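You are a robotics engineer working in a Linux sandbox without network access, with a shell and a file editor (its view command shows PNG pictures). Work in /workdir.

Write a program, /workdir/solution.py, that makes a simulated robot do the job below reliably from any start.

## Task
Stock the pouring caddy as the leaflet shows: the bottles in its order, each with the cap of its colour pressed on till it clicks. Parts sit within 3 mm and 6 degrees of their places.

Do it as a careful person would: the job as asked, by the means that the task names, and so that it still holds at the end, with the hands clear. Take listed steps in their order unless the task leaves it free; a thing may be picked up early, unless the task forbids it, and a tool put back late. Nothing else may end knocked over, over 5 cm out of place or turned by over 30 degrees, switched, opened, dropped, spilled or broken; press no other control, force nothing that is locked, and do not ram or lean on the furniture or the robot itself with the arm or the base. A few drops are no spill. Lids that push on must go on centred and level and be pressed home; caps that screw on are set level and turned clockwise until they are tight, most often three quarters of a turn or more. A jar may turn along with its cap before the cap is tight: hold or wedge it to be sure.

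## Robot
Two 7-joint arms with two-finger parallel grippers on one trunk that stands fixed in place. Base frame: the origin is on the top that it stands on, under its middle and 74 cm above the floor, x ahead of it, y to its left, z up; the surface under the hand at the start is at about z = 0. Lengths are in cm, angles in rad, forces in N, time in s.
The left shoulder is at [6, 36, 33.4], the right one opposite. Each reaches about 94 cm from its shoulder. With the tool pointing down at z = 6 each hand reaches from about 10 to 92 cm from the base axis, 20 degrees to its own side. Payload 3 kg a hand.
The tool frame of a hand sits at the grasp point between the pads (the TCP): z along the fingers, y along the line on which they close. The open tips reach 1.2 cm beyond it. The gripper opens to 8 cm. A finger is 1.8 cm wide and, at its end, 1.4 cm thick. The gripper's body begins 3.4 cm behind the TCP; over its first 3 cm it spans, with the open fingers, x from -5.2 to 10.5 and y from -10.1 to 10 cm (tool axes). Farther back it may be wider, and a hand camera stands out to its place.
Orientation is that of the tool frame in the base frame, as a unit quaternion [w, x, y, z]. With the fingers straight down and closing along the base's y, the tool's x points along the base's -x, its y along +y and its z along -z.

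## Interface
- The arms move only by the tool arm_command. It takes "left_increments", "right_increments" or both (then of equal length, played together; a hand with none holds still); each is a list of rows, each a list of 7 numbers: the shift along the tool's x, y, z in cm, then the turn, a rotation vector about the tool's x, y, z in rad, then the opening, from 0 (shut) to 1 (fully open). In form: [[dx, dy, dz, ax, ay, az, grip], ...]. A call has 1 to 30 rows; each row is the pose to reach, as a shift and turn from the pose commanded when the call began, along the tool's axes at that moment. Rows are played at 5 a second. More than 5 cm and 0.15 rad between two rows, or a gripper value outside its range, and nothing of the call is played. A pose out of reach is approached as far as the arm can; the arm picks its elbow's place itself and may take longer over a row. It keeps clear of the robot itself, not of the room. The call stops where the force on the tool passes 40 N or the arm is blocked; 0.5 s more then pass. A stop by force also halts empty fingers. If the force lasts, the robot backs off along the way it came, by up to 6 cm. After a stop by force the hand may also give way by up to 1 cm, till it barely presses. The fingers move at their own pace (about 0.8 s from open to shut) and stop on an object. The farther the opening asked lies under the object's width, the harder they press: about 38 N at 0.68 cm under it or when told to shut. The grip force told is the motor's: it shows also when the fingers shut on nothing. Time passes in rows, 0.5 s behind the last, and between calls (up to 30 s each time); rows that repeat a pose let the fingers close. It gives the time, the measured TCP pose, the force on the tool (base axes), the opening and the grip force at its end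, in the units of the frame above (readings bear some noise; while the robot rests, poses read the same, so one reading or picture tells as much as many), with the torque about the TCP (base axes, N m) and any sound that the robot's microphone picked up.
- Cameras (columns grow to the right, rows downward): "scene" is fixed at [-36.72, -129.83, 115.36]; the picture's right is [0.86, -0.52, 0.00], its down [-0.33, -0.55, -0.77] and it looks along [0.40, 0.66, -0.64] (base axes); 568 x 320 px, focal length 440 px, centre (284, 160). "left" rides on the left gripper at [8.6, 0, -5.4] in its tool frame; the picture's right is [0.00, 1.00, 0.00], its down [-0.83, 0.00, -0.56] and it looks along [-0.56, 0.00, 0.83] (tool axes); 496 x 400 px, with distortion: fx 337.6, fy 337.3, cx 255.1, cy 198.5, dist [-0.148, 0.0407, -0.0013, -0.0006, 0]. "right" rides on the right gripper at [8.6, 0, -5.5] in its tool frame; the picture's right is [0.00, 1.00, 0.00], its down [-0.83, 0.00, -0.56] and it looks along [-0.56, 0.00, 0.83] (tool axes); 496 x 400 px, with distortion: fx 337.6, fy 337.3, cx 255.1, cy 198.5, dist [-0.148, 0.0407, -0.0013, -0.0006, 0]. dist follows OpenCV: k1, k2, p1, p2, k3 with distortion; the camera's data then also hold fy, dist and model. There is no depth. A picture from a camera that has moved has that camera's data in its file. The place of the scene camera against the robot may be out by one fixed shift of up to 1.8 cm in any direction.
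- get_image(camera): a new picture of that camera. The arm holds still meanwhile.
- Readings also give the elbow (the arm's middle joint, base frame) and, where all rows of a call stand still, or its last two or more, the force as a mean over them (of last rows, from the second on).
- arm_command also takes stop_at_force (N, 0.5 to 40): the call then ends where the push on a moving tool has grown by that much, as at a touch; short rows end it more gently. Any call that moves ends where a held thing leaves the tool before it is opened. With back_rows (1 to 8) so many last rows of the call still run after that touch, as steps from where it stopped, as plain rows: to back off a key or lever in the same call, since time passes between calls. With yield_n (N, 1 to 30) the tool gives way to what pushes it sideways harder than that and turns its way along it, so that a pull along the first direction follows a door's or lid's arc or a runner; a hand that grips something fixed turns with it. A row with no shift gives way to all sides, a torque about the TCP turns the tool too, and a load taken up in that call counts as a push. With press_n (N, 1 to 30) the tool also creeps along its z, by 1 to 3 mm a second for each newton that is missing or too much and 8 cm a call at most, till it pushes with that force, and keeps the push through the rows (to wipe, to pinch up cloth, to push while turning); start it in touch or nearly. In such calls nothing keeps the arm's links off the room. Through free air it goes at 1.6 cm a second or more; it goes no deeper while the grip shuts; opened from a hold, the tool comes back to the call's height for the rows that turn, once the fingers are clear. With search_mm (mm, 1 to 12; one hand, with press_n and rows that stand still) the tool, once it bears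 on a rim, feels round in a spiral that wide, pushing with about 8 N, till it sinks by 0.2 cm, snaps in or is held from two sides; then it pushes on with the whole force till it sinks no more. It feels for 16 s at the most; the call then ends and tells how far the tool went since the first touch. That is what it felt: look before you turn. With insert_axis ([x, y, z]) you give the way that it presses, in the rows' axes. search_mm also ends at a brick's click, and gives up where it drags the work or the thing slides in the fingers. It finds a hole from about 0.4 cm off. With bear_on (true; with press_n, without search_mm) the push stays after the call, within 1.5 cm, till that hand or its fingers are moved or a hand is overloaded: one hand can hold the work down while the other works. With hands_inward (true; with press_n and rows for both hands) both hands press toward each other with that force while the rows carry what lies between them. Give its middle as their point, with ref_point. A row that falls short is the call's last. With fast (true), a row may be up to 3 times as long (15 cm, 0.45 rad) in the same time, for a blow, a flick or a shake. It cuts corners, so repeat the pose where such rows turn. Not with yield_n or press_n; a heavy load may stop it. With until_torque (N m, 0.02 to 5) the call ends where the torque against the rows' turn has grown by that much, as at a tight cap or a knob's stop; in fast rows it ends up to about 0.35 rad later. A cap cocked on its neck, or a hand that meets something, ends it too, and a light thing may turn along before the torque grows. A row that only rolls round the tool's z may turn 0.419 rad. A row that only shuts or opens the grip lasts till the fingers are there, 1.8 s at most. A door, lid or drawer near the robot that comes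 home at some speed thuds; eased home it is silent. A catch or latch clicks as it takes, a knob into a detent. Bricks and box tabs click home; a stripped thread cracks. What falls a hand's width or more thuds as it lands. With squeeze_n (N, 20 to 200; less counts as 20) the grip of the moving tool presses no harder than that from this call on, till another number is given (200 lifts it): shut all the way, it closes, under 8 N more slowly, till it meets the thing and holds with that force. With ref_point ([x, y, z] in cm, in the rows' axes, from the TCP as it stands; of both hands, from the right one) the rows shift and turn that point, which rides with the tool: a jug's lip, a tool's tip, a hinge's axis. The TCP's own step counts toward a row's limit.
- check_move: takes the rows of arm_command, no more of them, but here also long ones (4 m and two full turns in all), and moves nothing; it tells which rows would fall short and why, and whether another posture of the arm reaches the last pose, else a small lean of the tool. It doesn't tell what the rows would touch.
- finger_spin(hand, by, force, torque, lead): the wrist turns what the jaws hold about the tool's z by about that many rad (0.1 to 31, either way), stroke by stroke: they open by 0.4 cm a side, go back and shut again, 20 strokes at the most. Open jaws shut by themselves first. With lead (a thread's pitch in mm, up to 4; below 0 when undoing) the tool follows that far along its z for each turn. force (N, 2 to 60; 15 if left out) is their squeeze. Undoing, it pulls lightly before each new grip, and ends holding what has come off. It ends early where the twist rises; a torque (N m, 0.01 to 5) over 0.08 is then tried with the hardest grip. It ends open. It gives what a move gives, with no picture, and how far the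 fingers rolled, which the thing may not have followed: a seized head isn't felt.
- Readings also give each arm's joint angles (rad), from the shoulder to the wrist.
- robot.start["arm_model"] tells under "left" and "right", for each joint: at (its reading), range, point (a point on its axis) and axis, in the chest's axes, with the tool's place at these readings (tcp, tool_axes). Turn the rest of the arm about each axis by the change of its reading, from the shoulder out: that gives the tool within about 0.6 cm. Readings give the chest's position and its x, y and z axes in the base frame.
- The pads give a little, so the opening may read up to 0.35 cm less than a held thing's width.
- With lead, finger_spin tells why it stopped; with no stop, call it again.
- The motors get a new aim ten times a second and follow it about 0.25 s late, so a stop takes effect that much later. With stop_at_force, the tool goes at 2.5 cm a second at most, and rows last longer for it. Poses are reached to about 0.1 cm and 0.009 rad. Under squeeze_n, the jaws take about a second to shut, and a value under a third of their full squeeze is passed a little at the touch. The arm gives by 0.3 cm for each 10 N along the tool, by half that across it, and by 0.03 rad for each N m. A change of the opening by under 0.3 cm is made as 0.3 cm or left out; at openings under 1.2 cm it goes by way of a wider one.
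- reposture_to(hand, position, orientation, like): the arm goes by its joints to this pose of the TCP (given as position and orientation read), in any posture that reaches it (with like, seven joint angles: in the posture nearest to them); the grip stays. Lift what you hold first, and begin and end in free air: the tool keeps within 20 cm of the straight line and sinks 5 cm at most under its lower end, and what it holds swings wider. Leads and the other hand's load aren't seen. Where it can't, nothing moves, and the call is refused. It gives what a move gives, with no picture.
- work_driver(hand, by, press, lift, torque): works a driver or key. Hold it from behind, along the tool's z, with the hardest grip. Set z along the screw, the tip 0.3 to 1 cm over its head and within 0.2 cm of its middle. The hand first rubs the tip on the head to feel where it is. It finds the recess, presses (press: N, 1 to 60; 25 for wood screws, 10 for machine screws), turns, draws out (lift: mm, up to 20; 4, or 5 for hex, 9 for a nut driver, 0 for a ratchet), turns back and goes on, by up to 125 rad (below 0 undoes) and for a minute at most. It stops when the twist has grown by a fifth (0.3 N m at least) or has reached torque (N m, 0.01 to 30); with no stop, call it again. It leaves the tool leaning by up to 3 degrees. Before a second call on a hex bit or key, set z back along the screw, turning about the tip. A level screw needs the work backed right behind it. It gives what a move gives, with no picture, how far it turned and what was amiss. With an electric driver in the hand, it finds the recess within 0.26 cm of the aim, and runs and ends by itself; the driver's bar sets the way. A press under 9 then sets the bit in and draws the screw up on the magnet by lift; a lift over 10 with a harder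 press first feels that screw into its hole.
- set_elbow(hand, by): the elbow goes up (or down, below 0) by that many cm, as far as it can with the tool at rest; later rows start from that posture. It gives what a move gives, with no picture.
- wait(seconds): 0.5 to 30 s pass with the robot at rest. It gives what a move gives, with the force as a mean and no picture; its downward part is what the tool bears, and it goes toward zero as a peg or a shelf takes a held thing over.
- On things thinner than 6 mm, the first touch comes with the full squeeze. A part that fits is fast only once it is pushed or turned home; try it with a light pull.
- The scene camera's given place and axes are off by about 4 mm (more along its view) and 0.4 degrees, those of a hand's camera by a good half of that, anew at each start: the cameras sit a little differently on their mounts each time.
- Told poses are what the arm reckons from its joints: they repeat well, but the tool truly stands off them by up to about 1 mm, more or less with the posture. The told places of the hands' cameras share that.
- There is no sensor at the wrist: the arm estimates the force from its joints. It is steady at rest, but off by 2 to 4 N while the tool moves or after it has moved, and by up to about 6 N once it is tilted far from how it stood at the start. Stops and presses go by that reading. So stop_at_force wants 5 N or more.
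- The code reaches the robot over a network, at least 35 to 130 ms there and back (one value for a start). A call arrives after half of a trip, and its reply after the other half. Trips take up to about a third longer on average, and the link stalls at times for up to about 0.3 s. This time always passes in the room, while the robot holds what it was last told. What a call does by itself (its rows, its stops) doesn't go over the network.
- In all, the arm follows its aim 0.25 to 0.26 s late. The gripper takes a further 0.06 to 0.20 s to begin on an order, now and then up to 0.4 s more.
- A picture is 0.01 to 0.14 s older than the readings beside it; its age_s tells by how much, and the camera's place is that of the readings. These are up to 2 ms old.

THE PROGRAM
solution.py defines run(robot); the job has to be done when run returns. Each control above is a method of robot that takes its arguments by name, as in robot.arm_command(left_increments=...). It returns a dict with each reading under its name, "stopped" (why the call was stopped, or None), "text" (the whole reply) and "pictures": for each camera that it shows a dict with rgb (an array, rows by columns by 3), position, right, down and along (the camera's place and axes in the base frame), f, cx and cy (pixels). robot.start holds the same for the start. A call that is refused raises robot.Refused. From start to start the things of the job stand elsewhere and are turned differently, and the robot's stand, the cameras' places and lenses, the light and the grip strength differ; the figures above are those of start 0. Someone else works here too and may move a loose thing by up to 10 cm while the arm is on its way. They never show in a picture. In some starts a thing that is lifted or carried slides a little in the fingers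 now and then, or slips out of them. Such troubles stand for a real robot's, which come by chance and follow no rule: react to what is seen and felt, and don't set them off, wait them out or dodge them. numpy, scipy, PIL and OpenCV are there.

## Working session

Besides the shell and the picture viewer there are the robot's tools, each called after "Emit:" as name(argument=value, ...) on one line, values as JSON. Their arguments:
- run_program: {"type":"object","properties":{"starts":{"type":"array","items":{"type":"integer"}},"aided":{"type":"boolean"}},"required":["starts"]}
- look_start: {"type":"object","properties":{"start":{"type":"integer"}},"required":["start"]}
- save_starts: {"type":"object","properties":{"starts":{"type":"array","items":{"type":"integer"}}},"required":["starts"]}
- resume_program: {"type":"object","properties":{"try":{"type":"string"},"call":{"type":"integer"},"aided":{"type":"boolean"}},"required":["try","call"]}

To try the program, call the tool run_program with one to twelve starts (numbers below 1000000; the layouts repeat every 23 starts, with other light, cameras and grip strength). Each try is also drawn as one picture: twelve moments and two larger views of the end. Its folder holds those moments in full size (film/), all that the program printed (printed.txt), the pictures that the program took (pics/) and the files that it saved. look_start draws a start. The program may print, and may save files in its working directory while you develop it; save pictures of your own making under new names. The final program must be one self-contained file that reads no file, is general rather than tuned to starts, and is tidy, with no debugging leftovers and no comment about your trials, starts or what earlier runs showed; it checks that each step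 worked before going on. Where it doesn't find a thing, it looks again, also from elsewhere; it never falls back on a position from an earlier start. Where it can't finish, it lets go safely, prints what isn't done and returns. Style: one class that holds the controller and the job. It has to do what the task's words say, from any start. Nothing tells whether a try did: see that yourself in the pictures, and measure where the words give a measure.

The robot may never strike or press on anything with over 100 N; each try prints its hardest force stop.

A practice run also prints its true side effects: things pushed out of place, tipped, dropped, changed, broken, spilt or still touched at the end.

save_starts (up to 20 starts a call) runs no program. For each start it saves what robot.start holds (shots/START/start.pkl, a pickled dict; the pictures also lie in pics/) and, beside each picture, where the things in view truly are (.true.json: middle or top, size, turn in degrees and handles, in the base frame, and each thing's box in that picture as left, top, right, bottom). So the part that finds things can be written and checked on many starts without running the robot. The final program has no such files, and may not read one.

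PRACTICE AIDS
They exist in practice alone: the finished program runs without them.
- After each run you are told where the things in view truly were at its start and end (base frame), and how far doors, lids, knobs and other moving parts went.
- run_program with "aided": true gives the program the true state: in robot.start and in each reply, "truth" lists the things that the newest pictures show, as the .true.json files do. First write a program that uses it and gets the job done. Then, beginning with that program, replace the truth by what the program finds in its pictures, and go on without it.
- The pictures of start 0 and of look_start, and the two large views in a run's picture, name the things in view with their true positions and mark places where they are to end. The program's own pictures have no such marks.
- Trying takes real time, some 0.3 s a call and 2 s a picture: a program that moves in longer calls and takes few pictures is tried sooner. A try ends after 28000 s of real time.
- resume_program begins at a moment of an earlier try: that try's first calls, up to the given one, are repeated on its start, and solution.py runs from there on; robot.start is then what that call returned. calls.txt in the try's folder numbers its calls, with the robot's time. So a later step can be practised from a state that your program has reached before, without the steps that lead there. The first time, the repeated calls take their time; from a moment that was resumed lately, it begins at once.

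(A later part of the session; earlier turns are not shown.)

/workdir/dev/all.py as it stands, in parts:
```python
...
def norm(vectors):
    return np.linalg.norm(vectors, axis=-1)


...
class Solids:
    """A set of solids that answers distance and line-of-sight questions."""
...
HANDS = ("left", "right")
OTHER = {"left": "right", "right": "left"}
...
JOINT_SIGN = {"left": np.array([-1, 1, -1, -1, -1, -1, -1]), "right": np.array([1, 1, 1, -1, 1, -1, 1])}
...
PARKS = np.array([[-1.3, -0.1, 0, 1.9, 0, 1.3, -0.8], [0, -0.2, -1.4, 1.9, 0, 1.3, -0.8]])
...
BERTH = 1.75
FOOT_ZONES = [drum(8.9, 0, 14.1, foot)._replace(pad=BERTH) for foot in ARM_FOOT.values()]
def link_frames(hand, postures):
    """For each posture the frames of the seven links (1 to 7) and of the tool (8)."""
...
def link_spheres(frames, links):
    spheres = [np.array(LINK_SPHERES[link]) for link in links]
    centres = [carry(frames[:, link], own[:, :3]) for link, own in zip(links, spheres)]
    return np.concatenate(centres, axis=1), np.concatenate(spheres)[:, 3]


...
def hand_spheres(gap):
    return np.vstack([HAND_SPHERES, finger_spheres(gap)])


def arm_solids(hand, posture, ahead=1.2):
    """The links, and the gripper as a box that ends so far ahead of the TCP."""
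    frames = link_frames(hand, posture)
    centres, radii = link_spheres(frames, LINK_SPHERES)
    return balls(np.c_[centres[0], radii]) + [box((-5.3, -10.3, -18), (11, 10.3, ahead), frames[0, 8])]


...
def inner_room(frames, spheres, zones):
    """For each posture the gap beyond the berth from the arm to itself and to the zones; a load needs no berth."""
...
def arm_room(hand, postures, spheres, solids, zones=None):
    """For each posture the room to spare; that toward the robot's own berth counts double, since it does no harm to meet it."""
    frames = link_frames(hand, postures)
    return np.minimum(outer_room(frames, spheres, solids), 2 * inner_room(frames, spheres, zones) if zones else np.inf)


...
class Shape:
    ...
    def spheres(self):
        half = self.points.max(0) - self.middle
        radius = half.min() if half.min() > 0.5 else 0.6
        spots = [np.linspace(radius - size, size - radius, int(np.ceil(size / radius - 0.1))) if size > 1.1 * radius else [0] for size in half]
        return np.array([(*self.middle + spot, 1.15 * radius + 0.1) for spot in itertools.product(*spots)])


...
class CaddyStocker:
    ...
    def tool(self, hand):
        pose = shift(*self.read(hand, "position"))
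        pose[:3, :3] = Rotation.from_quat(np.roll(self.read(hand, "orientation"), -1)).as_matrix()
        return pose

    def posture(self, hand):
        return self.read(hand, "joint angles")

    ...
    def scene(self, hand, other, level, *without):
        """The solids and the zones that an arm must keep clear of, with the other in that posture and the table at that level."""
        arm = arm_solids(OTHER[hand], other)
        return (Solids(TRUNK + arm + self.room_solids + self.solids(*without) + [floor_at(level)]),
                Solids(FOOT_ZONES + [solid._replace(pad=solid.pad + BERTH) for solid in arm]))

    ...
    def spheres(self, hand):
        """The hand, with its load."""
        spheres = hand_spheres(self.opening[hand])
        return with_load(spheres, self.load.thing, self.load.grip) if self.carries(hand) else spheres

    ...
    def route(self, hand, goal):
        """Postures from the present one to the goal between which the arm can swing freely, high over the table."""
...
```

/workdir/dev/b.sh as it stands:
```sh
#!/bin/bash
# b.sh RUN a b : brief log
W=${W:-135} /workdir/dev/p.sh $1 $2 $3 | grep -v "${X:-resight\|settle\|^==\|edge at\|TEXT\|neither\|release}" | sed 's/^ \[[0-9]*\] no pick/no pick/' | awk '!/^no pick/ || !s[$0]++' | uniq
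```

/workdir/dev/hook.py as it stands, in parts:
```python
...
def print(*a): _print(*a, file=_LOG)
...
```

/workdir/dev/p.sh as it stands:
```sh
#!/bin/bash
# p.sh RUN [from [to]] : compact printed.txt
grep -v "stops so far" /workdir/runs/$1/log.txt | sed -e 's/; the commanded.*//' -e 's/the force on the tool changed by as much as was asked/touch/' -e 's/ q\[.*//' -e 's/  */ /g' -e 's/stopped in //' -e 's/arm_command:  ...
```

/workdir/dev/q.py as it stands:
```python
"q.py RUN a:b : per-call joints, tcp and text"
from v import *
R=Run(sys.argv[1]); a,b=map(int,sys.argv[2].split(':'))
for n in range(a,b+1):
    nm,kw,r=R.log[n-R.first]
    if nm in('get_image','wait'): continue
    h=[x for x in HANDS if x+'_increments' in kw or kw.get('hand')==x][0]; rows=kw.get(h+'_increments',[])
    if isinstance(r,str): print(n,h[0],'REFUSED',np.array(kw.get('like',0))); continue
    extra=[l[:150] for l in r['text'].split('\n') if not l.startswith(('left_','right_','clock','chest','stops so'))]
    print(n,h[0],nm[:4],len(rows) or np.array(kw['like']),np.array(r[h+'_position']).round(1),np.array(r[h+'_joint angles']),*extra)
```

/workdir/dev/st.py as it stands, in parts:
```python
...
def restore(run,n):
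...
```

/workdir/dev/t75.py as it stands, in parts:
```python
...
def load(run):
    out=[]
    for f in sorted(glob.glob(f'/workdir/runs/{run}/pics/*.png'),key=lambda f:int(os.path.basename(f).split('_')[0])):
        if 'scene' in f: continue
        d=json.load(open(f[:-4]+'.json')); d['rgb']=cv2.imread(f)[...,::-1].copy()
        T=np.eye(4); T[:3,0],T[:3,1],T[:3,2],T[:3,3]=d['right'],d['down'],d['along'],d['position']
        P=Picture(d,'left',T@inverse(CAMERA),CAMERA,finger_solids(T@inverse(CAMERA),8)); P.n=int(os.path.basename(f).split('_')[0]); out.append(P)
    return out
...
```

View /workdir/pics/m.png

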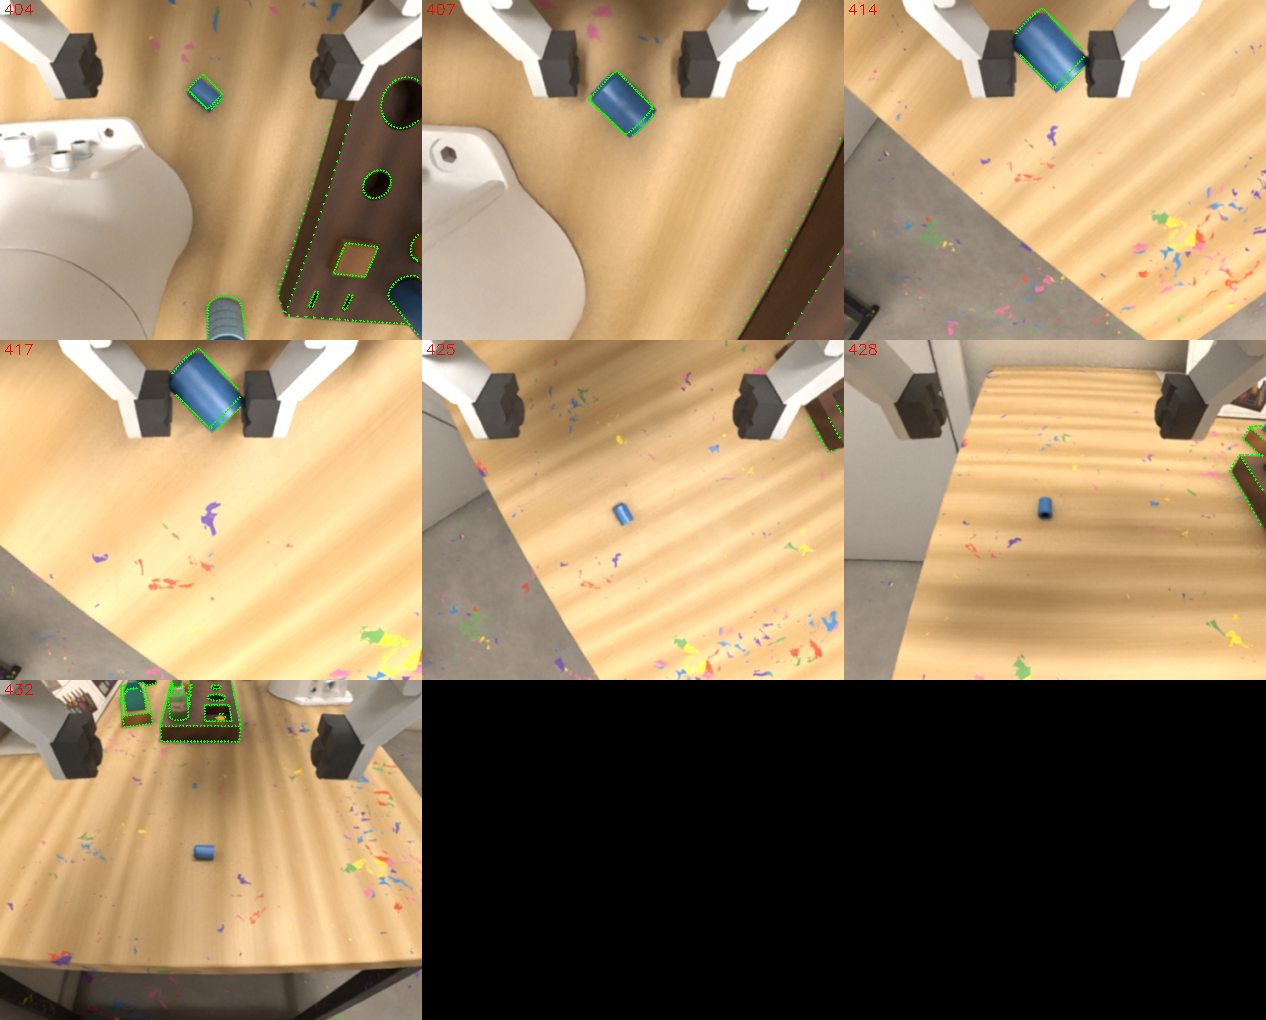

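```bash
cd /workdir/dev; export OMP_NUM_THREADS=1 OPENBLAS_NUM_THREADS=1; cat > t78.py <<'E'
from v import *
D=[]
for d in sorted(glob.glob('/workdir/runs/02[12]_start*')+glob.glob('/workdir/runs/018_start*')):
    if not os.path.exists(d+'/rec.pkl'): continue
    log=pickle.load(open(d+'/rec.pkl','rb'))['log']; rd={}
    for n,(nm,kw,r) in enumerate(log):
        if nm=='reposture_to':
            h=kw['hand']; D.append(dict(run=os.path.basename(d),n=n,h=h,a=np.array(rd[h+'_joint angles']),b=np.array(kw['like']),o=np.array(rd[OTHER[h]+'_joint angles']),ref=r if isinstance(r,str) else None,
                 e=None if isinstance(r,str) else np.array(r[h+'_joint angles']),gap=rd[h+'_finger_gap'],dt=None if isinstance(r,str) else r['clock']-rd['clock']))
        if isinstance(r,dict): rd.update(r)
pickle.dump(D,open('/workdir/pics/repost.pkl','wb'))
from collections import Counter
print(len(D),Counter(x['ref'] for x in D))
seen=set()
for x in D:
    if x['ref'] and x['run'][:3]=='022':
        k=(x['run'],tuple(x['b'].round(1)))
        if k in seen: continue
        seen.add(k)
        path=np.linspace(x['a'],x['b'],15); F=link_frames(x['h'],path); arm=arm_solids(OTHER[x['h']],x['o'])
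        ir=inner_room(F,hand_spheres(x['gap']),Solids(FOOT_ZONES+[s._replace(pad=s.pad+BERTH) for s in arm]))
        print(x['run'][9:],x['n'],x['h'][0],x['a'].round(1),x['b'].round(1),'z',F[[0,-1],8,2,3].round(),'ir',ir[[0,-1]].round(1),ir.min().round(1))
E
python3 t78.py | sed 's/  */ /g' | cut -c1-170
```

```text
6875 Counter({None: 6766, 'it found no way there; nothing moved': 109})
23 392 l [ 0.7 0.8 0.7 1. -0.4 1.2 -1.2] [ 1. 1.1 0.6 1. -0.4 1.2 -1.1] z [33. 16.] ir [5. 2.4] 2.4
23 394 l [ 0.8 1.3 1.1 0.9 -0.9 1.3 -1. ] [ 0.8 1.4 1.3 0.9 -1.1 1.4 -1. ] z [17. 16.] ir [3.3 2.4] 2.4
23 484 l [ 2.2 -0.2 -1.6 2.2 0.6 0.7 0.9] [ 2.4 0.6 -1.9 2.9 0.5 0.7 1.5] z [34. 15.] ir [5. 4.] 4.0
23 890 l [-1.7 1.5 1.7 2.8 -1.5 1.6 -2.8] [-1.7 1.2 1.7 2.8 -1.3 1.2 -1.2] z [15. 15.] ir [5. 5.] 5.0
24 689 r [-0.6 0. 1. 2.5 -0.7 0.8 0.6] [-1.2 0.1 1.7 2.3 -1. 1. 1.4] z [20. 29.] ir [5. 5.] 5.0
24 733 r [-0.5 0.3 1.5 2.5 -0.2 1.5 -2.4] [-0.4 -0.5 1.1 2.5 0.7 1.9 -1.6] z [18. 26.] ir [5. 5.] 5.0
27 855 l [-1.4 -0.3 0.5 2.6 0.9 0.1 -1.3] [-1.5 -0.4 0.6 2.4 1.5 -0.4 -2.4] z [35. 48.] ir [5. 5.] 5.0
27 860 l [-1.8 -0.5 0.8 2.6 0.7 -0.2 -1.6] [-1.4 -0.1 0.9 2.6 2.1 -0.4 -2.6] z [48. 22.] ir [5. 5.] 5.0
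27 908 r [ 1.2 1.1 -0.1 0.8 -0.2 1.2 -1.9] [ 1. 0.9 -0.1 0.8 0.4 1.3 0.9] z [19. 31.] ir [5. 5.] 5.0
27 938 r [ 0.4 -0.7 -0.4 1.5 0.2 1.1 0.5] [-0. -1.6 -0.7 1.8 0.2 1. 0.2] z [96. 86.] ir [5. 5.] 5.0
28 36 l [ 0.7 -0.2 0.1 1.5 -0.2 1.2 -0.6] [ 0.7 -0.9 0. 1.8 -0.4 1.1 -0.6] z [70. 91.] ir [5. 5.] 5.0
28 214 l [-1.3 -0.2 1. 2.5 0.3 1.4 -0. ] [-1.1 0.2 1.8 2.1 -0.2 2.1 1.1] z [22. 36.] ir [5. 5.] 5.0
28 253 l [-1.2 0. 1.3 2.5 -1.1 0.6 0.6] [-1.4 0.5 1.2 2.9 -1.5 0.4 1.2] z [20. 5.] ir [5. 5.] 5.0
28 258 l [-1.5 0.6 1.8 2.5 -1.9 1.1 0.7] [-1.7 1.2 1.3 2.9 -1.7 1.1 1.1] z [29. 5.] ir [5. 5.] 5.0
28 265 l [ 1.4 -0.7 -1.2 2.7 -1.3 0.6 1.2] [ 1.7 -0.5 -2. 2.9 -1.5 0.4 1.2] z [25. 5.] ir [5. 5.] 5.0
28 268 l [ 1.7 -0.1 -1.7 2.9 -0.7 0.1 0.7] [ 1.6 -0.6 -1.8 2.9 -1.2 0.6 0.9] z [10. 7.] ir [3.8 4.3] 3.8
28 273 l [ 1.6 -1.2 -1.4 2.5 -1.5 1.3 1.5] [ 1.3 -1.5 -1.9 2.9 -1.8 1.4 1.9] z [20. 5.] ir [5. 5.] 5.0
28 277 l [ 1.5 -0.3 -1.8 2.3 -1.7 0.8 1.9] [ 1.4 -0.9 -1.8 2.9 -1.6 0.9 1.9] z [25. 6.] ir [5. 5.] 5.0
28 285 l [ 1.1 -1.5 -1.5 2.8 -1.8 1.5 1.8] [ 1.2 -1.6 -1.9 2.9 -1.9 1.6 1. ] z [17. 5.] ir [5. 4.7] 4.7
28 292 l [-1.3 0.4 1.8 2.7 -1.5 0.5 -3.4] [-1.6 0.8 1.3 2.9 -1.6 0.7 -3.5] z [17. 5.] ir [5. 5.] 5.0
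28 433 l [ 1.2 -0.1 -1.1 2.6 -1.1 0.5 -3.3] [ 1.7 -0.5 -2. 2.9 -1.5 0.4 -3.3] z [20. 5.] ir [5. 5.] 5.0
28 438 l [ 1.5 -0.9 -1.6 2.5 -1.8 0.8 -3.3] [ 1.4 -1.1 -1.9 2.9 -1.7 1.1 -3.3] z [21. 5.] ir [5. 5.] 5.0
28 441 l [ 2.1 -0.2 -2.3 2.9 -1.2 0.2 -3.5] [ 1.5 0. -1.6 2.7 -1.9 -0.1 -3. ] z [ 6. 13.] ir [5. 5.] 5.0
28 445 l [ 2.1 0. -2.2 2.8 -1.7 -0.1 -3.3] [ 0.8 0.3 -0.8 2.6 -2.6 -0.4 -2.6] z [13. 9.] ir [5. 5.] 5.0
28 534 l [-0.6 0.1 1.6 2.3 -1.2 0.9 -1. ] [-1.5 0.6 1.2 2.9 -1.6 0.6 -1.2] z [27. 5.] ir [5. 5.] 5.0
28 540 l [-1.3 0.5 1.6 2.6 -1.4 0.5 -1.8] [-1.7 0.9 1.3 2.9 -1.7 0.9 -2. ] z [17. 5.] ir [5. 5.] 5.0
28 547 l [-2.2 1.1 1.5 2.8 -1.7 0.6 -1.6] [-1.8 1.3 1.3 2.9 -1.8 1.2 -1.2] z [16. 5.] ir [5. 5.] 5.0
28 549 l [-2.2 1.1 1.5 2.8 -1.7 0.7 -1.5] [-1.8 1.5 1.3 2.9 -1.8 1.4 -2.1] z [15. 5.] ir [5. 5.] 5.0
28 551 l [-2.2 1.1 1.5 2.8 -1.7 0.7 -1.6] [-1.7 1.1 1.3 2.9 -1.7 1. -0.4] z [15. 5.] ir [5. 5.] 5.0
28 560 l [ 1.3 -0.5 -1.1 2.5 -1.5 0.8 -0.9] [ 1.6 -0.6 -1.9 2.9 -1.6 0.6 -1.2] z [30. 5.] ir [5. 5.] 5.0
28 567 l [ 1.4 -0.7 -1.6 2.4 -1.9 1.2 -1.4] [ 1.4 -1.3 -1.9 2.9 -1.8 1.2 -1.2] z [26. 5.] ir [5. 5.] 5.0
28 570 l [ 2.4 -0.2 -2.5 2.9 -1.1 0.1 -1.4] [ 1.7 0. -1.7 2.8 -1.9 -0.2 -0.5] z [ 5. 13.] ir [5. 5.] 5.0
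28 574 l [ 2.3 0. -2.4 2.8 -1.7 -0.2 -0.7] [ 1. 0.3 -0.9 2.6 -2.6 -0.5 0.4] z [13. 11.] ir [5. 5.] 5.0
28 745 l [ 1.6 0. -0.7 1.7 0.6 -0.2 -1.1] [ 0.7 -0.1 0.3 2.1 0.6 0.4 -1.9] z [76. 46.] ir [5. 5.] 5.0
28 848 l [-1.1 1.3 2. 2.7 -1.3 1.3 -1.3] [-1.1 1.4 1.8 2.9 -1.3 1.5 -1.1] z [29. 19.] ir [5. 4.] 4.0
29 151 l [ 0.3 -1.1 -0.7 2.8 -0.3 1.5 0.5] [ 0.5 -1.4 -1.5 2.8 -0.7 1.9 1.1] z [29. 19.] ir [5. 0.8] 0.8
29 154 l [ 0.2 -0.9 -0.9 2.9 -0.4 1.5 0.6] [ 0.6 -1. -1.3 2.9 -0.6 1.6 0.7] z [23. 17.] ir [2.9 1. ] 1.0
29 691 l [ 0.1 -0.1 -0.1 2.6 -1.2 0.1 -2.6] [ 0.1 0. -0.7 2.5 -2.1 -0.1 -2.3] z [21. 17.] ir [5. 5.] 5.0
29 695 l [-0.2 0. -0.4 2.6 -1.9 -0.1 -2.5] [-0.2 0.2 -1. 2.6 -2.7 -0.4 -1.7] z [17. 11.] ir [5. 5.] 5.0
29 753 l [ 0.5 -0.4 -1.2 2.8 -1.1 0.6 -0.2] [ 0.3 -0.7 -1.9 2.9 -1.6 0.6 -0.1] z [15. 5.] ir [5. 4.5] 4.4
29 757 l [ 0.1 -0.5 -1.8 2.4 -1.6 0.4 1.2] [ 0.2 -0.8 -1.9 3. -1.7 0.8 1.5] z [22. 5.] ir [5. 4.3] 4.3
29 761 l [ 0.6 -0.5 -1.8 2.3 -1.5 0.9 0.9] [ 0.1 -1. -1.8 3. -1.7 1. 0.7] z [21. 5.] ir [5. 3.9] 3.9
35 84 l [ 0.1 -1. -0.7 2.8 -0.5 1.6 0.6] [ 0.1 -1.3 -1.3 2.8 -0.8 1.8 0.9] z [29. 20.] ir [4.4 0.8] 0.8
35 237 r [0.9 0.6 0.4 1.9 0.2 1.3 0.5] [ 0.5 1. 0.8 1.2 0.1 1.5 -1.1] z [11. 23.] ir [1.5 5. ] 1.5
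35 785 l [-1. 1.5 1.9 2.7 -1.3 1.7 1.7] [-1.2 1.5 1.8 2.9 -1.3 1.6 1.7] z [22. 19.] ir [5. 4.7] 4.7
37 519 l [ 0.5 -0.4 -0.1 1.8 -0.2 1.1 -1.1] [ 0.2 -1. -0.3 1.9 -0.6 1.1 -0.9] z [71. 83.] ir [5. 5.] 5.0
37 599 l [ 1. 1.1 0.5 0.8 -0.5 1.3 -1.2] [ 1.1 0.6 0.2 1.6 -0.2 1. 0. ] z [19. 19.] ir [5. 3.] 2.7
37 603 l [ 0.7 0.9 0.9 1.4 -0.8 1.2 -0.1] [ 0.7 0.5 0.7 1.9 -0.4 1. 0.6] z [19. 19.] ir [2.7 2. ] 0.9
37 699 r [ 0.2 0.3 -0.6 2.3 2.4 -0. -0.4] [-0.6 -0.2 0. 2.5 2.4 -0.2 -1.4] z [18. 28.] ir [5. 5.] 5.0
37 735 r [-1.6 -0. 1.3 2.3 -0.5 1.2 -1.9] [-1.4 0.7 1.7 2.4 -0.5 1.3 -2.1] z [25. 23.] ir [5. 5.] 5.0
42 541 r [-1.1 -0. 1.3 2.4 -0.7 1. -2.4] [-1.6 0.6 1.9 2.7 -0.6 1. -2.4] z [22. 19.] ir [5. 5.] 5.0
45 365 l [-1.4 0.2 1. 2.8 2.7 -0.5 0.2] [-0.9 -0.1 0.1 2.5 1.8 0.2 0.8] z [10. 30.] ir [0.9 5. ] 0.9
45 399 l [ 0.5 1. -1.7 2.4 0.6 1.8 -0.9] [ 0.4 1.3 -1.6 2.8 1. 2. -0.6] z [21. 14.] ir [5. 1.1] 1.1
45 924 l [ 0. -0.9 -1. 2.6 -0.8 1.3 -0.3] [ 0.4 -1.6 -1.3 2.9 -1.3 1.6 0.2] z [28. 19.] ir [5. 3.7] 3.7
45 931 l [-2.6 1.2 1.8 2.6 -1.7 1.7 0.4] [-2.7 1.6 1.8 2.9 -1.3 1.6 0.2] z [24. 19.] ir [5. 2.8] 2.8
45 1352 l [ 0.7 -0.5 -1.4 2.2 -0.9 1. -0.6] [ 0.1 -1. -1.1 2.9 -1.4 1.1 0.1] z [31. 20.] ir [5. 3.8] 3.8
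45 1358 l [-0. -0.8 -0.9 3. -1.3 0.9 0.1] [-0. -0.3 -1. 2.9 -1.5 0.4 0.4] z [20. 12.] ir [4.1 5. ] 4.1
45 1753 l [ 0.2 -0.5 -0.8 2.9 -0.9 0.7 -1.4] [ 0.3 -0.5 -1.3 2.9 -1.6 0.7 0.4] z [19. 12.] ir [5. 4.4] 4.4
45 1764 l [-2.4 0.4 1.8 2.4 -2. 1. 0.7] [-2.7 1. 1.7 2.9 -1.7 1.2 0.4] z [32. 12.] ir [5. 3.3] 3.3
```

```bash
cd /workdir/dev; export OMP_NUM_THREADS=1 OPENBLAS_NUM_THREADS=1; cat > t79.py <<'E'
from v import *
D=pickle.load(open('/workdir/pics/repost.pkl','rb'))
for h in HANDS:
  S=[x for x in D if x['h']==h]
  B=np.array([x['b'] for x in S]); ref=np.array([x['ref'] is not None for x in S]); off=np.array([0 if x['ref'] else np.abs(x['e']-x['b']).max() for x in S])
  print(h,'q4 \\ q5', np.arange(-2.8,2.9,.4))
  for lo,hi in((2.6,2.7),(2.7,2.8),(2.8,2.85),(2.85,2.9),(2.9,2.95),(2.95,3.1)):
    print(lo,' '.join('%7s'%(f"{ref[m].sum()}+{(off[m]>.1).sum()}/{m.sum()}" if m.any() else '.') for a in np.arange(-2.8,2.8,.4) for m in [(B[:,3]>=lo)&(B[:,3]<hi)&(B[:,4]>=a)&(B[:,4]<a+.4)]))
off=np.array([np.abs(x['e']-x['b']).max() for x in D if not x['ref']]); print(np.percentile(off,[50,90,95,99,99.9]))
k=0
for x in D:
    if not x['ref'] and np.abs(x['e']-x['b']).max()>.3 and x['run'][:3]=='022': k+=1; k<25 and print(x['run'][9:],x['n'],x['h'][0],x['a'].round(1),x['b'].round(2),x['e'].round(1),round(x['dt'],1))
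E
python3 t79.py | sed 's/\[ /[/g' | cut -c1-190
```

```text
left q4 \ q5 [-2.8 -2.4 -2.  -1.6 -1.2 -0.8 -0.4 -0.   0.4  0.8  1.2  1.6  2.   2.4  2.8]
2.6  1+2/12   0+0/3   0+0/4  0+0/11  0+0/12  0+1/53 0+3/159 0+4/113  0+2/18   0+0/5   0+0/2   0+0/2   0+3/4   0+1/2
2.7   0+1/6   0+2/5   2+0/5  0+0/16  0+3/47  0+0/72 0+0/100  0+2/86  1+1/24   0+0/6   0+1/2   0+0/2   0+0/1   0+0/2
2.8   0+0/1       .   0+0/1   2+0/3  0+4/51  2+0/25  0+0/38  0+0/27  0+0/11   1+0/8       .   0+1/2   0+0/1   0+0/1
2.85   0+1/3   0+0/2   3+0/3   8+0/9  0+0/16  1+3/14  0+0/12  0+0/11  1+0/14   0+0/2   0+0/2       .   0+0/1       .
2.9       .   0+0/1   9+0/9   7+0/7   0+0/6   0+0/1   0+0/1   0+0/1       .       .       .       .       .       .
2.95       .       .   2+0/2       .   0+0/1       .       .       .       .       .       .       .       .       .
right q4 \ q5 [-2.8 -2.4 -2.  -1.6 -1.2 -0.8 -0.4 -0.   0.4  0.8  1.2  1.6  2.   2.4  2.8]
2.6   0+0/1       .   0+1/2       .   0+1/9  1+1/19  0+6/45  0+5/51   0+0/6   0+1/2       .       .       .       .
2.7       .       .       .       .   0+0/6   0+0/8  0+1/23  0+0/31   0+0/6   0+0/2   0+0/1       .   0+2/2   0+0/1
2.8       .       .       .   0+0/2   0+0/5   0+0/9  0+0/13  0+0/14   0+0/6   0+0/3       .       .   0+0/1       .
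2.85       .       .       .       .   0+0/5   0+0/3   0+0/9   0+0/5   0+0/3   0+0/3   0+0/1   0+0/1       .       .
2.9       .       .   0+0/1       .       .       .   0+0/1   0+0/1       .   0+0/2       .       .       .       .
2.95       .       .       .       .       .       .       .       .       .       .       .       .       .       .
[0.02 0.07 0.11 0.4  0.92]
23 142 l [0.6 -0.4 -0.1  2.  -0.   0.9 -1.5] [0.33 -1.11 -0.42  2.03  0.11  0.94 -1.82] [-0.6 -0.8 -0.2  2.   1.   1.3 -2.4] 3.4
23 563 l [1.   0.1 -0.5  2.2 -0.5  0.9 -0.5] [1.02 -0.36 -0.83  2.88 -0.76  0.68 -0.84] [0.9  0.  -0.5  2.3 -0.5  0.9 -0.6] 1.2
23 780 r [0.2  0.   0.7  2.4  0.4  1.  -2.4] [0.66 -0.01  0.01  2.54 -0.3   0.47 -2.17] [0.1 -0.   0.6  2.5 -0.3  0.5 -2.2] 2.8
23 928 l [0.1 -0.9 -0.2  1.9  0.3  1.  -0.5] [-0.46 -1.09 -0.78  1.86  0.14  1.18 -0.91] [-1.  -0.7 -0.7  1.8  0.7  1.4 -1.3] 2.8
23 1065 l [0.5 -0.4  0.   1.7 -0.5  0.9 -2.4] [0.36 -0.81 -0.76  1.23 -0.23  0.82 -1.39] [-0.1 -0.5 -0.8  1.2  0.6  0.9 -1.8] 2.2
24 427 l [-0.  -0.2 -1.4  1.9  0.   1.3 -0.8] [0.52 -0.9  -0.96  1.44  0.02  1.28 -0.02] [0.2 -0.6 -1.1  1.4  0.5  1.4 -0.3] 4.5
27 6 r [0.2 -0.5 -0.1  1.9  0.2  1.3  0.1] [-0.14 -1.16 -0.41  1.9   0.44  1.35 -0.6 ] [-1.  -0.8 -0.4  1.8  1.1  1.8 -1. ] 3.7
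27 256 r [0.3 -0.6 -1.1  2.   0.3  1.3 -0.2] [0.6  -1.1  -0.81  2.18  0.54  1.27  0.38] [0.3 -0.8 -0.7  2.1  0.8  1.5  0.2] 2.2
27 281 r [0.6 -0.1  0.3  2.5 -0.1  0.7  1.5] [0.53 -0.94 -0.32  1.91 -0.29  0.31  0.14] [0.2 -0.9 -0.2  1.9  0.4  0.3 -0.4] 4.7
27 349 r [1.3 -0.6 -0.5  2.3  0.1  0.9 -2.5] [0.96 -1.04 -0.32  1.99  0.1   1.04 -2.23] [0.3 -0.9 -0.2  2.   0.7  1.2 -2.6] 3.2
27 942 r [-0.  -1.6 -0.6  1.8  0.2  1.   0.2] [-0.   -0.88 -1.03  1.83  0.12  1.14 -0.32] [-0.3 -0.6 -1.   1.8  0.5  1.2 -0.6] 2.4
28 335 l [0.1  0.  -0.2  2.6  0.5  1.2  0.3] [-0.1  -0.01  0.45  2.46  0.03  1.12 -0.52] [0.3 -0.   0.   2.5  0.   1.1 -0.5] 2.6
28 366 l [0.3  0.1  0.2  2.5 -1.   0.6 -1.1] [-0.33  0.01  0.56  2.55 -1.4   0.45 -1.1 ] [0.2  0.   0.1  2.5 -1.4  0.5 -1.1] 1.8
28 501 l [0.1 -0.1 -0.3  2.7  0.6  1.2  0.4] [-0.25 -0.01  0.38  2.55  0.27  1.18 -0.42] [0.3 -0.  -0.1  2.6  0.3  1.2 -0.4] 2.3
29 256 r [0.6 -0.3 -0.3  1.2 -0.2  1.1 -1.4] [0.46 -0.98 -0.63  1.37 -0.21  1.   -1.66] [-0.1 -0.6 -0.7  1.3  0.6  1.1 -2.1] 2.7
29 660 l [-0.8  0.1 -0.3  2.6  0.   1.3  0. ] [-1.27  0.03  0.49  2.41 -0.26  1.22 -0.51] [-0.9  0.   0.1  2.4 -0.2  1.2 -0.5] 2.4
29 661 l [-0.9  0.   0.1  2.4 -0.2  1.2 -0.5] [-1.75 -0.01  1.29  2.26 -0.56  1.12 -1.03] [-1.1 -0.   0.6  2.3 -0.6  1.1 -1. ] 2.7
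35 167 r [0.8 -0.2  0.   1.9  0.   1.3 -1.7] [0.05 -1.   -0.41  2.13 -0.26  1.4  -1.29] [-0.9 -0.8 -0.   2.1  0.4  1.4 -1.9] 3.5
35 449 r [-0.5 -0.6  0.2  1.7 -0.8  1.2  0.1] [-0.61 -1.04 -0.16  1.48 -0.3   1.13 -0.4 ] [-1.  -1.  -0.2  1.5  0.2  1.1 -0.7] 2.9
35 485 l [-0.1 -0.1 -0.2  2.5  0.2  0.9  1.5] [0.35  0.02 -0.78  2.4   0.42  1.19  1.71] [-0.2  0.  -0.3  2.4  0.4  1.2  1.7] 1.7
35 594 r [-0.  -0.2 -1.4  1.9  0.   1.3 -0.8] [0.21 -0.9  -0.82  1.9  -0.    0.92 -1.13] [-0.5 -0.5 -0.5  1.9  0.7  1.1 -1.6] 4.7
35 735 r [-0.2 -0.4  0.1  1.4  0.1  1.1  0.2] [-0.9  -0.91  0.09  1.4   0.11  1.07 -0.21] [-0.5 -0.9  0.1  1.4 -0.4  1.1  0. ] 2.4
36 131 r [-0.  -0.2 -1.4  1.9  0.   1.3 -0.8] [0.11 -1.02 -0.51  1.68  0.35  1.46 -2.  ] [-0.3 -0.8 -0.5  1.6  0.7  1.6 -2.2] 5.2
36 268 l [0.4 -0.   0.2  2.5 -0.2  1.1 -2.5] [0.24  0.    1.12  2.49 -0.52  0.92 -2.1 ] [0.8  0.   0.6  2.5 -0.5  0.9 -2.1] 2.1
```

```bash
cd /workdir/dev; export OMP_NUM_THREADS=1 OPENBLAS_NUM_THREADS=1; cat > t79.py <<'E'
from v import *
D=pickle.load(open('/workdir/pics/repost.pkl','rb'))
S=[x for x in D if x['b'][3]>2.7]
ref=np.array([x['ref'] is not None for x in S])
F=np.vstack([link_frames(x['h'],x['b'] if x['ref'] else x['e']) for x in S])
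B=np.array([x['b'] if x['ref'] else x['e'] for x in S]); sg=np.array([JOINT_SIGN[x['h']][4] for x in S])
res=[]
for la in (1,2,3):
  ca,ra=link_spheres(F,(la,))
  for lb in (5,6):
    cb,rb=link_spheres(F,(lb,))
    for i in range(len(ra)):
      for j in range(len(rb)):
        g=norm(ca[:,i]-cb[:,j])-ra[i]-rb[j]; t=np.sort(g[~ref])[1]; res.append(((g[ref]<t).sum(),la,i,lb,j,round(t,2)))
print(ref.sum(),sorted(res)[::-1][:8])
o=np.argsort(-B[:,4]*sg)
for k in o:
    if 1.1<B[k,4]*sg[k]<2.4 and B[k,3]>2.74: print(S[k]['h'][0],int(ref[k]),B[k,3].round(2),(B[k,4]*sg[k]).round(2),end=' | ')
E
python3 t79.py | cut -c1-2500
```

```text
39 [(np.int64(20), 1, 1, 6, 0, np.float64(14.07)), (np.int64(20), 1, 0, 6, 0, np.float64(14.34)), (np.int64(15), 1, 2, 6, 0, np.float64(14.12)), (np.int64(12), 1, 1, 5, 1, np.float64(21.54)), (np.int64(12), 1, 0, 5, 1, np.float64(23.74)), (np.int64(11), 2, 0, 5, 0, np.float64(11.29)), (np.int64(11), 1, 1, 5, 0, np.float64(22.76)), (np.int64(11), 1, 0, 5, 0, np.float64(24.89))]
l 0 2.82 2.38 | l 0 2.88 2.37 | l 0 2.76 2.35 | l 0 2.92 2.31 | l 0 2.75 2.29 | r 0 2.8 2.27 | r 0 2.78 2.24 | l 0 2.87 2.1 | l 0 2.75 1.98 | l 1 2.92 1.92 | l 1 2.76 1.86 | l 1 2.91 1.85 | l 1 2.91 1.84 | l 1 2.9 1.78 | l 1 2.9 1.78 | l 0 2.78 1.75 | l 1 2.9 1.74 | l 1 2.94 1.74 | l 1 2.9 1.73 | l 1 2.96 1.73 | l 1 2.89 1.7 | l 0 2.8 1.7 | l 1 2.95 1.66 | l 1 2.89 1.66 | r 0 2.88 1.64 | l 1 2.95 1.63 | l 1 2.91 1.61 | l 1 2.89 1.6 | l 1 2.93 1.58 | l 1 2.89 1.55 | l 1 2.89 1.55 | r 0 2.89 1.5 | l 1 2.92 1.49 | l 0 2.78 1.48 | l 1 2.9 1.47 | l 1 2.89 1.47 | l 1 2.89 1.47 | l 0 2.82 1.46 | l 0 2.79 1.45 | l 0 2.8 1.44 | l 1 2.95 1.38 | l 1 2.95 1.38 | l 0 2.8 1.36 | l 0 2.8 1.35 | l 0 2.77 1.34 | l 1 2.86 1.32 | l 1 2.91 1.31 | l 1 2.91 1.31 | l 1 2.84 1.31 | l 0 2.75 1.29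 | l 0 2.79 1.28 | l 0 2.76 1.27 | l 0 2.76 1.27 | l 0 2.77 1.26 | l 1 2.88 1.26 | l 1 2.85 1.25 | l 0 2.86 1.23 | l 1 2.92 1.22 | l 0 2.86 1.18 | l 0 2.8 1.18 | l 0 2.85 1.17 | l 0 2.82 1.16 | l 0 2.86 1.14 | l 0 2.88 1.12 | l 0 2.88 1.12 | 
```

```bash
cd /workdir/dev; export OMP_NUM_THREADS=1 OPENBLAS_NUM_THREADS=1; cat > t79.py <<'E'
from v import *
D=pickle.load(open('/workdir/pics/repost.pkl','rb'))
S=[x for x in D if x['b'][3]>2.8 and abs(x['b'][4])>1.1]; seen=set()
for x in sorted(S,key=lambda x:(x['ref'] is None,x['run'])):
    q=x['b'] if x['ref'] else x['e']; F=link_frames(x['h'],q)[0]; k=(x['ref'],tuple((F[8,:3,3]/2).round()),tuple((F[4,:3,3]/12).round()))
    if k in seen: continue
    seen.add(k); print('REF' if x['ref'] else 'ok ',x['run'][1:3],x['run'][9:],x['h'][0],q.round(1),'elb',F[4,:3,3].round(),'wr',F[5,:3,3].round(),'tcp',F[8,:3,3].round(),'z',F[8,:3,2].round(1))
E
python3 t79.py | sed 's/  */ /g;s/\[ /[/g;s/\. / /g;s/\.\]/]/g' | cut -c1-170
```

```text
REF 18 4 l [-2.5 1.2 1.7 2.8 -1.3 1 -0.9] elb [-12 60 47] wr [25 56 35] tcp [36 50 16] z [0.1 -0.1 -1 ]
REF 22 23 l [-1.7 1.2 1.7 2.8 -1.3 1.2 -1.2] elb [11 66 47] wr [33 35 36] tcp [37 27 15] z [0 -0 -1]
REF 22 28 l [-1.4 0.5 1.2 2.9 -1.5 0.4 1.2] elb [16 52 60] wr [31 40 26] tcp [34 32 5] z [0 0 -1]
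REF 22 28 l [-1.7 1.2 1.3 2.9 -1.7 1.1 1.1] elb [9 67 43] wr [30 40 26] tcp [34 32 5] z [0 -0 -1]
REF 22 28 l [1.6 -0.6 -1.8 2.9 -1.2 0.6 0.9] elb [14 56 58] wr [30 38 27] tcp [33 28 7] z [-0.1 -0.1 -1 ]
REF 22 28 l [1.3 -1.5 -1.9 2.9 -1.8 1.4 1.9] elb [5 69 34] wr [30 39 26] tcp [34 32 5] z [0 -0 -1]
REF 22 28 l [1.4 -0.9 -1.8 2.9 -1.6 0.9 1.9] elb [10 63 51] wr [30 40 27] tcp [34 32 6] z [0 -0 -1]
REF 22 28 l [1.2 -1.6 -1.9 2.9 -1.9 1.6 1 ] elb [3 68 28] wr [30 39 26] tcp [34 32 5] z [-0 -0 -1]
REF 22 28 l [-1.6 0.8 1.3 2.9 -1.6 0.7 -3.5] elb [13 60 55] wr [31 40 26] tcp [34 32 5] z [0 0 -1]
REF 22 28 l [-1.7 0.9 1.3 2.9 -1.7 0.9 -2 ] elb [12 63 51] wr [31 40 26] tcp [34 32 5] z [0 0 -1]
REF 22 28 l [-1.8 1.3 1.3 2.9 -1.8 1.2 -1.2] elb [7 68 40] wr [30 39 26] tcp [34 32 5] z [0 -0 -1]
REF 22 28 l [-1.1 1.4 1.8 2.9 -1.3 1.5 -1.1] elb [28 59 42] wr [26 20 40] tcp [24 11 19] z [0 -0 -1]
REF 22 29 l [0.3 -0.7 -1.9 2.9 -1.6 0.6 -0.1] elb [-13 49 56] wr [9 59 26] tcp [18 59 5] z [-0 0 -1]
REF 22 29 l [0.2 -0.8 -1.9 3 -1.7 0.8 1.5] elb [-16 49 54] wr [9 58 26] tcp [18 59 5] z [-0 0 -1]
REF 22 29 l [0.1 -1 -1.8 3 -1.7 1 0.7] elb [-21 47 48] wr [9 58 26] tcp [18 59 5] z [0 0 -1]
REF 22 35 l [-1.2 1.5 1.8 2.9 -1.3 1.6 1.7] elb [26 62 37] wr [29 23 40] tcp [28 14 19] z [0 -0 -1]
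REF 22 45 l [0.4 -1.6 -1.3 2.9 -1.3 1.6 0.2] elb [-20 56 36] wr [19 57 40] tcp [28 55 19] z [0 0 -1]
REF 22 45 l [0.1 -1 -1.1 2.9 -1.4 1.1 0.1] elb [-17 47 55] wr [19 55 40] tcp [28 61 20] z [-0 0.4 -0.9]
REF 22 45 l [-0 -0.3 -1 2.9 -1.5 0.4 0.4] elb [2 43 65] wr [20 57 33] tcp [28 61 12] z [-0 0.4 -0.9]
REF 22 45 l [0.3 -0.5 -1.3 2.9 -1.6 0.7 0.4] elb [-4 47 62] wr [20 56 33] tcp [28 61 12] z [-0 0.4 -0.9]
REF 22 45 l [-2.7 1 1.7 2.9 -1.7 1.2 0.4] elb [-14 54 52] wr [20 56 33] tcp [28 61 12] z [-0 0.4 -0.9]
ok 18 2 l [-2.3 1.4 1.9 2.8 -1.2 1.5 -0 ] elb [-9 64 41] wr [28 50 43] tcp [35 45 22] z [0 -0 -1]
ok 18 7 l [1.1 -0.7 -0.4 2.9 -2.1 -0.1 -2.9] elb [3 50 63] wr [25 22 46] tcp [26 4 32] z [0.4 -0.7 -0.6]
ok 18 8 l [-1.4 1.5 1.9 2.9 -1.2 1.6 -1.8] elb [18 66 40] wr [30 28 43] tcp [31 19 22] z [0 -0 -1]
ok 18 9 l [1.3 0.3 -2.1 2.9 -2.5 -0.5 1.5] elb [15 32 64] wr [25 55 34] tcp [23 47 14] z [-0 0 -1]
ok 18 9 l [-0.2 -0.4 -0 2.9 -2.4 -0.4 0.2] elb [2 35 66] wr [31 43 41] tcp [34 33 21] z [0.4 -0.2 -0.9]
ok 18 9 l [-1.1 -0.7 0.1 2.9 -2.3 -0.4 0.3] elb [-0 22 62] wr [18 54 47] tcp [30 54 28] z [0.5 0.4 -0.8]
ok 18 9 l [-1.3 -0.3 0.1 2.8 -2.4 -0.4 0.4] elb [7 36 66] wr [17 61 38] tcp [26 56 19] z [0.3 0.1 -0.9]
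ok 22 23 l [-1.2 -0.3 1.1 2.9 1.3 1.1 0.5] elb [10 28 65] wr [33 39 35] tcp [38 30 15] z [0.1 -0.7 -0.7]
ok 22 23 l [-1.7 1.5 1.7 2.8 -1.5 1.5 -2.8] elb [11 68 37] wr [34 36 36] tcp [38 28 15] z [0 -0 -1]
ok 22 24 l [0.9 -1.3 -1.4 2.8 -1.2 1.4 -1.8] elb [-6 64 45] wr [30 50 37] tcp [35 44 16] z [-0.1 -0.1 -1 ]
ok 22 27 l [-1.4 -0.5 1 2.8 1.2 -0.3 -2.1] elb [11 24 63] wr [32 47 39] tcp [37 69 36] z [0.3 0.8 -0.5]
ok 22 27 l [-1.4 -0 1.1 2.8 1.7 -0.4 -2.2] elb [14 36 65] wr [34 42 32] tcp [33 60 18] z [0.2 0.5 -0.9]
ok 22 27 l [-1.5 0.3 1.5 2.8 2.3 -0.5 -2.4] elb [15 47 63] wr [35 36 31] tcp [29 42 10] z [0 -0 -1]
ok 22 28 l [-0.1 -0.1 0.1 2.9 -1.2 0.3 1.1] elb [11 36 66] wr [33 37 33] tcp [42 35 13] z [0.3 0.3 -0.9]
ok 22 28 l [-1.2 0.3 1.1 2.9 -2.4 0.3 -0.9] elb [18 46 62] wr [32 38 26] tcp [34 31 5] z [0.3 0 -0.9]
ok 22 28 l [-2.2 1.1 1.5 2.8 -1.7 0.6 -1.6] elb [-4 64 46] wr [30 52 30] tcp [45 44 16] z [0.5 -0.1 -0.9]
ok 22 29 r [1.4 -1.3 -1.5 2.8 -1.4 1.4 -2.8] elb [10 -67 41] wr [34 -37 36] tcp [38 -29 15] z [0 0 -1]
ok 22 35 r [0.5 0 0.7 2.9 1.6 0.5 0.5] elb [9 -28 65] wr [15 -11 30] tcp [14 -5 8] z [-0.4 0.4 -0.8]
ok 22 36 l [1.4 -1.3 -1.2 2.9 -1.1 1.4 -0.9] elb [9 67 44] wr [31 34 43] tcp [34 26 22] z [-0 0 -1]
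ok 22 37 l [0.4 -0.1 -0.3 2.9 1.4 1.7 0.3] elb [12 36 66] wr [33 34 32] tcp [30 12 25] z [-0.3 -1 0 ]
ok 22 37 r [1 0.6 -1.2 2.9 1.5 0.5 -0.5] elb [23 -24 59] wr [29 -45 26] tcp [29 -54 5] z [0 0 -1]
ok 22 37 r [-0.9 0.3 1.5 2.8 2.4 -0.4 -1.9] elb [18 -38 64] wr [29 -20 31] tcp [27 -28 10] z [-0 -0 -1]
ok 22 42 r [1.3 0.1 -0.5 2.9 -1.8 0.6 -0.1] elb [13 -26 64] wr [23 -19 26] tcp [30 -21 5] z [0.6 -0.3 -0.8]
ok 22 45 l [-2.3 1.4 2 2.9 -1.1 1.5 -1 ] elb [-9 64 43] wr [28 49 43] tcp [35 45 22] z [-0 -0 -1]
ok 22 45 l [-1.5 -0.6 1.4 2.8 1.1 0.3 1.1] elb [13 19 60] wr [35 39 35] tcp [43 53 19] z [0.3 0.3 -0.9]
ok 22 45 l [-1.4 -0.2 1.2 2.8 1.9 -0.1 0.7] elb [13 31 65] wr [34 43 34] tcp [35 57 16] z [0.3 0.3 -0.9]
ok 22 45 l [-1.3 0.2 0.9 2.8 2.7 -0.5 0.2] elb [15 45 64] wr [31 46 28] tcp [18 46 10] z [-0.2 -0 -1 ]
ok 22 45 l [0.2 -0.4 -1.4 2.9 -2.4 0.2 1 ] elb [-4 46 63] wr [15 60 32] tcp [27 61 13] z [0.3 0.4 -0.9]
ok 22 45 l [1.3 0.4 -1.8 2.9 2.3 0.2 -2.8] elb [17 29 63] wr [28 49 32] tcp [27 61 13] z [0.3 0.4 -0.9]
```

```bash
cd /workdir/dev; export OMP_NUM_THREADS=1 OPENBLAS_NUM_THREADS=1; W=190 X="settle\|TEXT\|neither" ./b.sh 022_start36 255 290 | head -24; python3 q.py 022_start36 255:280 | cut -c1-200; cat > t80.py <<'E'
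from st import *
for run,n in (('022_start36',275),('022_start23',289)):
    c=restore(run,n)
    for h in HANDS: print(h,c.posture(h),c.tool(h)[:3,3],[np.abs(c.posture(h)-p).max().round(2) for p in PARKS])
    for h in HANDS:
        for p in PARKS:
            print(h,'rooms',arm_room(h,np.array([c.posture(h),p]),c.spheres(h),*c.scene(h,c.posture(OTHER[h]),0)),end=' ')
            t=time.time()
            try: print(len(c.route(h,p)),round(time.time()-t,1))
            except Setback as e: print(e,round(time.time()-t,1))
E
python3 t80.py
```

```text
 [256] aim [0.59 0.59 0.59] gap 1.54 dgrip [-0.01 -0. -0.01] [-0.04 -0. 0.04] dhost [0.03 0.01 0.02] green bottle err [0.12 0.06 0.04] tilt 0
 [262] STOP row 6 (left hand): touch
 [263] STOP row 6 (left hand): touch
 [263] HEARD snap
 [263] release at [-0.01 -0. 0.12] F [-0.2 -0.1 1.6]
== [266] t=395 real=419 red cap
 [271] resight red cap 0.73 d [0. -0.01 0.19 7.09 -0. 0. ]
 [275] resight red cap 0.71 d [0. -0.02 0.02 -2.78 -0. -0. ]
 [275] face red cap [0. 0.06 0. 0.26] lean 90 -> 90 red cap err [0.07 -0.22 -0.05] tilt 90
 [275] pick red cap [3.87 -8.92 0.85] left lean 17 w2.8 cost 8.4
red cap: the right arm cannot get out of the way
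== [275] t=406 real=462 red cap
 [275] pick red cap [3.87 -8.92 0.85] left lean 21 w2.8 cost 9.1
red cap: the right arm cannot get out of the way
== [275] t=406 real=477 red cap
 [275] pick red cap [3.87 -8.92 0.85] left lean 21 w2.8 cost 8.8
red cap: the right arm cannot get out of the way
== [275] t=406 real=485 red cap
 [275] pick red cap [3.87 -8.92 0.85] left lean 20 w2.8 cost 9.8
red cap: the right arm cannot get out of the way
== [275] t=406 real=502 red cap
 [275] pick red cap [3.87 -8.92 0.85] left lean 17 w2.8 cost 8.7
red cap: the right arm cannot get out of the way
== [275] t=406 real=512 red cap
257 l arm_ 1 [34.7 31.9 12.8] [ 0.11  0.11 -0.11  2.56  0.25  1.25 -3.  ] left joints allow a turn about the tool's z of: [0.524, -5.061]
258 l arm_ 1 [34.8 31.9 12.8] [ 0.11  0.11 -0.1   2.56  0.25  1.25 -3.  ] left joints allow a turn about the tool's z of: [0.524, -5.061]
259 l arm_ 1 [34.7 31.8 12.8] [ 0.11  0.11 -0.1   2.56  0.25  1.25 -3.  ] left joints allow a turn about the tool's z of: [0.524, -5.061]
260 l arm_ 1 [34.8 31.9 12.8] [ 0.11  0.11 -0.11  2.56  0.25  1.25 -3.  ] left joints allow a turn about the tool's z of: [0.524, -5.061]
261 l arm_ 1 [34.7 31.9 12.8] [ 0.11  0.11 -0.11  2.56  0.25  1.25 -3.  ] left joints allow a turn about the tool's z of: [0.524, -5.061]
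262 l arm_ 6 [34.7 31.8 10.8] [ 0.11  0.16 -0.1   2.56  0.26  1.2  -3.01] left joints allow a turn about the tool's z of: [0.524, -5.061] stopped in row 6 (left hand): the force on the tool changed by
263 l arm_ 12 [34.7 31.9 10.8] [ 0.11  0.17 -0.1   2.55  0.26  1.2  -3.01] left joints allow a turn about the tool's z of: [0.524, -5.061] heard: snap stopped in row 6 (left hand): the force on the to
264 l arm_ 1 [34.7 31.9 10.8] [ 0.11  0.17 -0.1   2.55  0.26  1.2  -3.02] left joints allow a turn about the tool's z of: [0.524, -5.061]
265 l arm_ 7 [34.6 32.1 17.6] [ 0.1  -0.02 -0.1   2.55  0.22  1.38 -2.96] left joints allow a turn about the tool's z of: [0.524, -4.887]
266 l arm_ 1 [34.5 32.  17.6] [ 0.1  -0.02 -0.1   2.56  0.22  1.38 -2.96] left joints allow a turn about the tool's z of: [0.524, -4.887]
267 l repo [ 0.17 -0.01  0.51  2.52 -0.15  1.15 -2.53] [34.6 16.1 16.7] [ 0.43 -0.01  0.25  2.52 -0.15  1.15 -2.52]
268 l repo [ 0.24  0.    1.12  2.49 -0.52  0.92 -2.1 ] [20.4 -4.3 18.2] [ 0.77  0.    0.59  2.48 -0.52  0.93 -2.1 ]
269 l repo [ 0.22  0.39  1.29  2.36 -0.56  0.75 -2.01] [  8.6 -13.9  17.7] [ 0.21  0.39  1.29  2.36 -0.56  0.76 -2.01]
272 l repo [ 0.03  0.17  1.28  2.48 -0.25  0.7  -1.82] [16.6 -8.4 16.4] [ 0.03  0.17  1.29  2.48 -0.25  0.69 -1.82]
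273 l repo [ 0.29  0.39  1.13  2.31 -0.33  0.79 -2.01] [ 12.  -13.9  16.5] [ 0.29  0.4   1.13  2.3  -0.34  0.79 -2.  ]
276 l repo [ 0.36  0.48  0.68  2.02 -0.2   0.76 -1.49] [ 36.4 -15.8  16.5] [ 0.36  0.48  0.68  2.02 -0.21  0.76 -1.48]
279 l repo [ 0.73  0.6   0.49  1.96 -0.75  0.9  -1.07] [ 30.8 -17.    8.8] [ 0.73  0.6   0.49  1.96 -0.75  0.9  -1.07]
280 l repo [ 1.11  0.72  0.3   1.9  -1.3   1.04 -0.66] [ 27.2 -20.5   4.3] [ 1.11  0.72  0.29  1.9  -1.29  1.03 -0.66]
left [ 0.29  0.39  1.13  2.31 -0.34  0.79 -2.  ] [ 12.   -13.85  16.52] [np.float64(1.59), np.float64(2.53)]
right [-0.01 -0.18 -1.4   1.9   0.02  1.3  -0.82] [ 13.96 -90.03  40.94] [np.float64(1.4), np.float64(0.02)]
left rooms [1.56 4.2 ] 3 0.3
left rooms [1.56 2.46] 4 0.4
right rooms [-1.37 -0.18] no free way for the right arm 2.4
right rooms [-1.37 -1.33] 2 0.0
left [ 0.85  0.65  0.5   1.7  -0.22  0.8  -0.95] [ 23.88 -30.66  16.48] [np.float64(2.15), np.float64(1.9)]
right [-1.35 -0.1   0.05  1.9   0.01  1.3  -0.81] [ 20.33 -88.01  44.66] [np.float64(0.05), np.float64(1.45)]
left rooms [2.02 4.2 ] 4 0.6
left rooms [2.02 2.46] 5 4.4
right rooms [0.4  0.22] 2 0.0
right rooms [0.4  2.46] no free way for the right arm 7.1
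```

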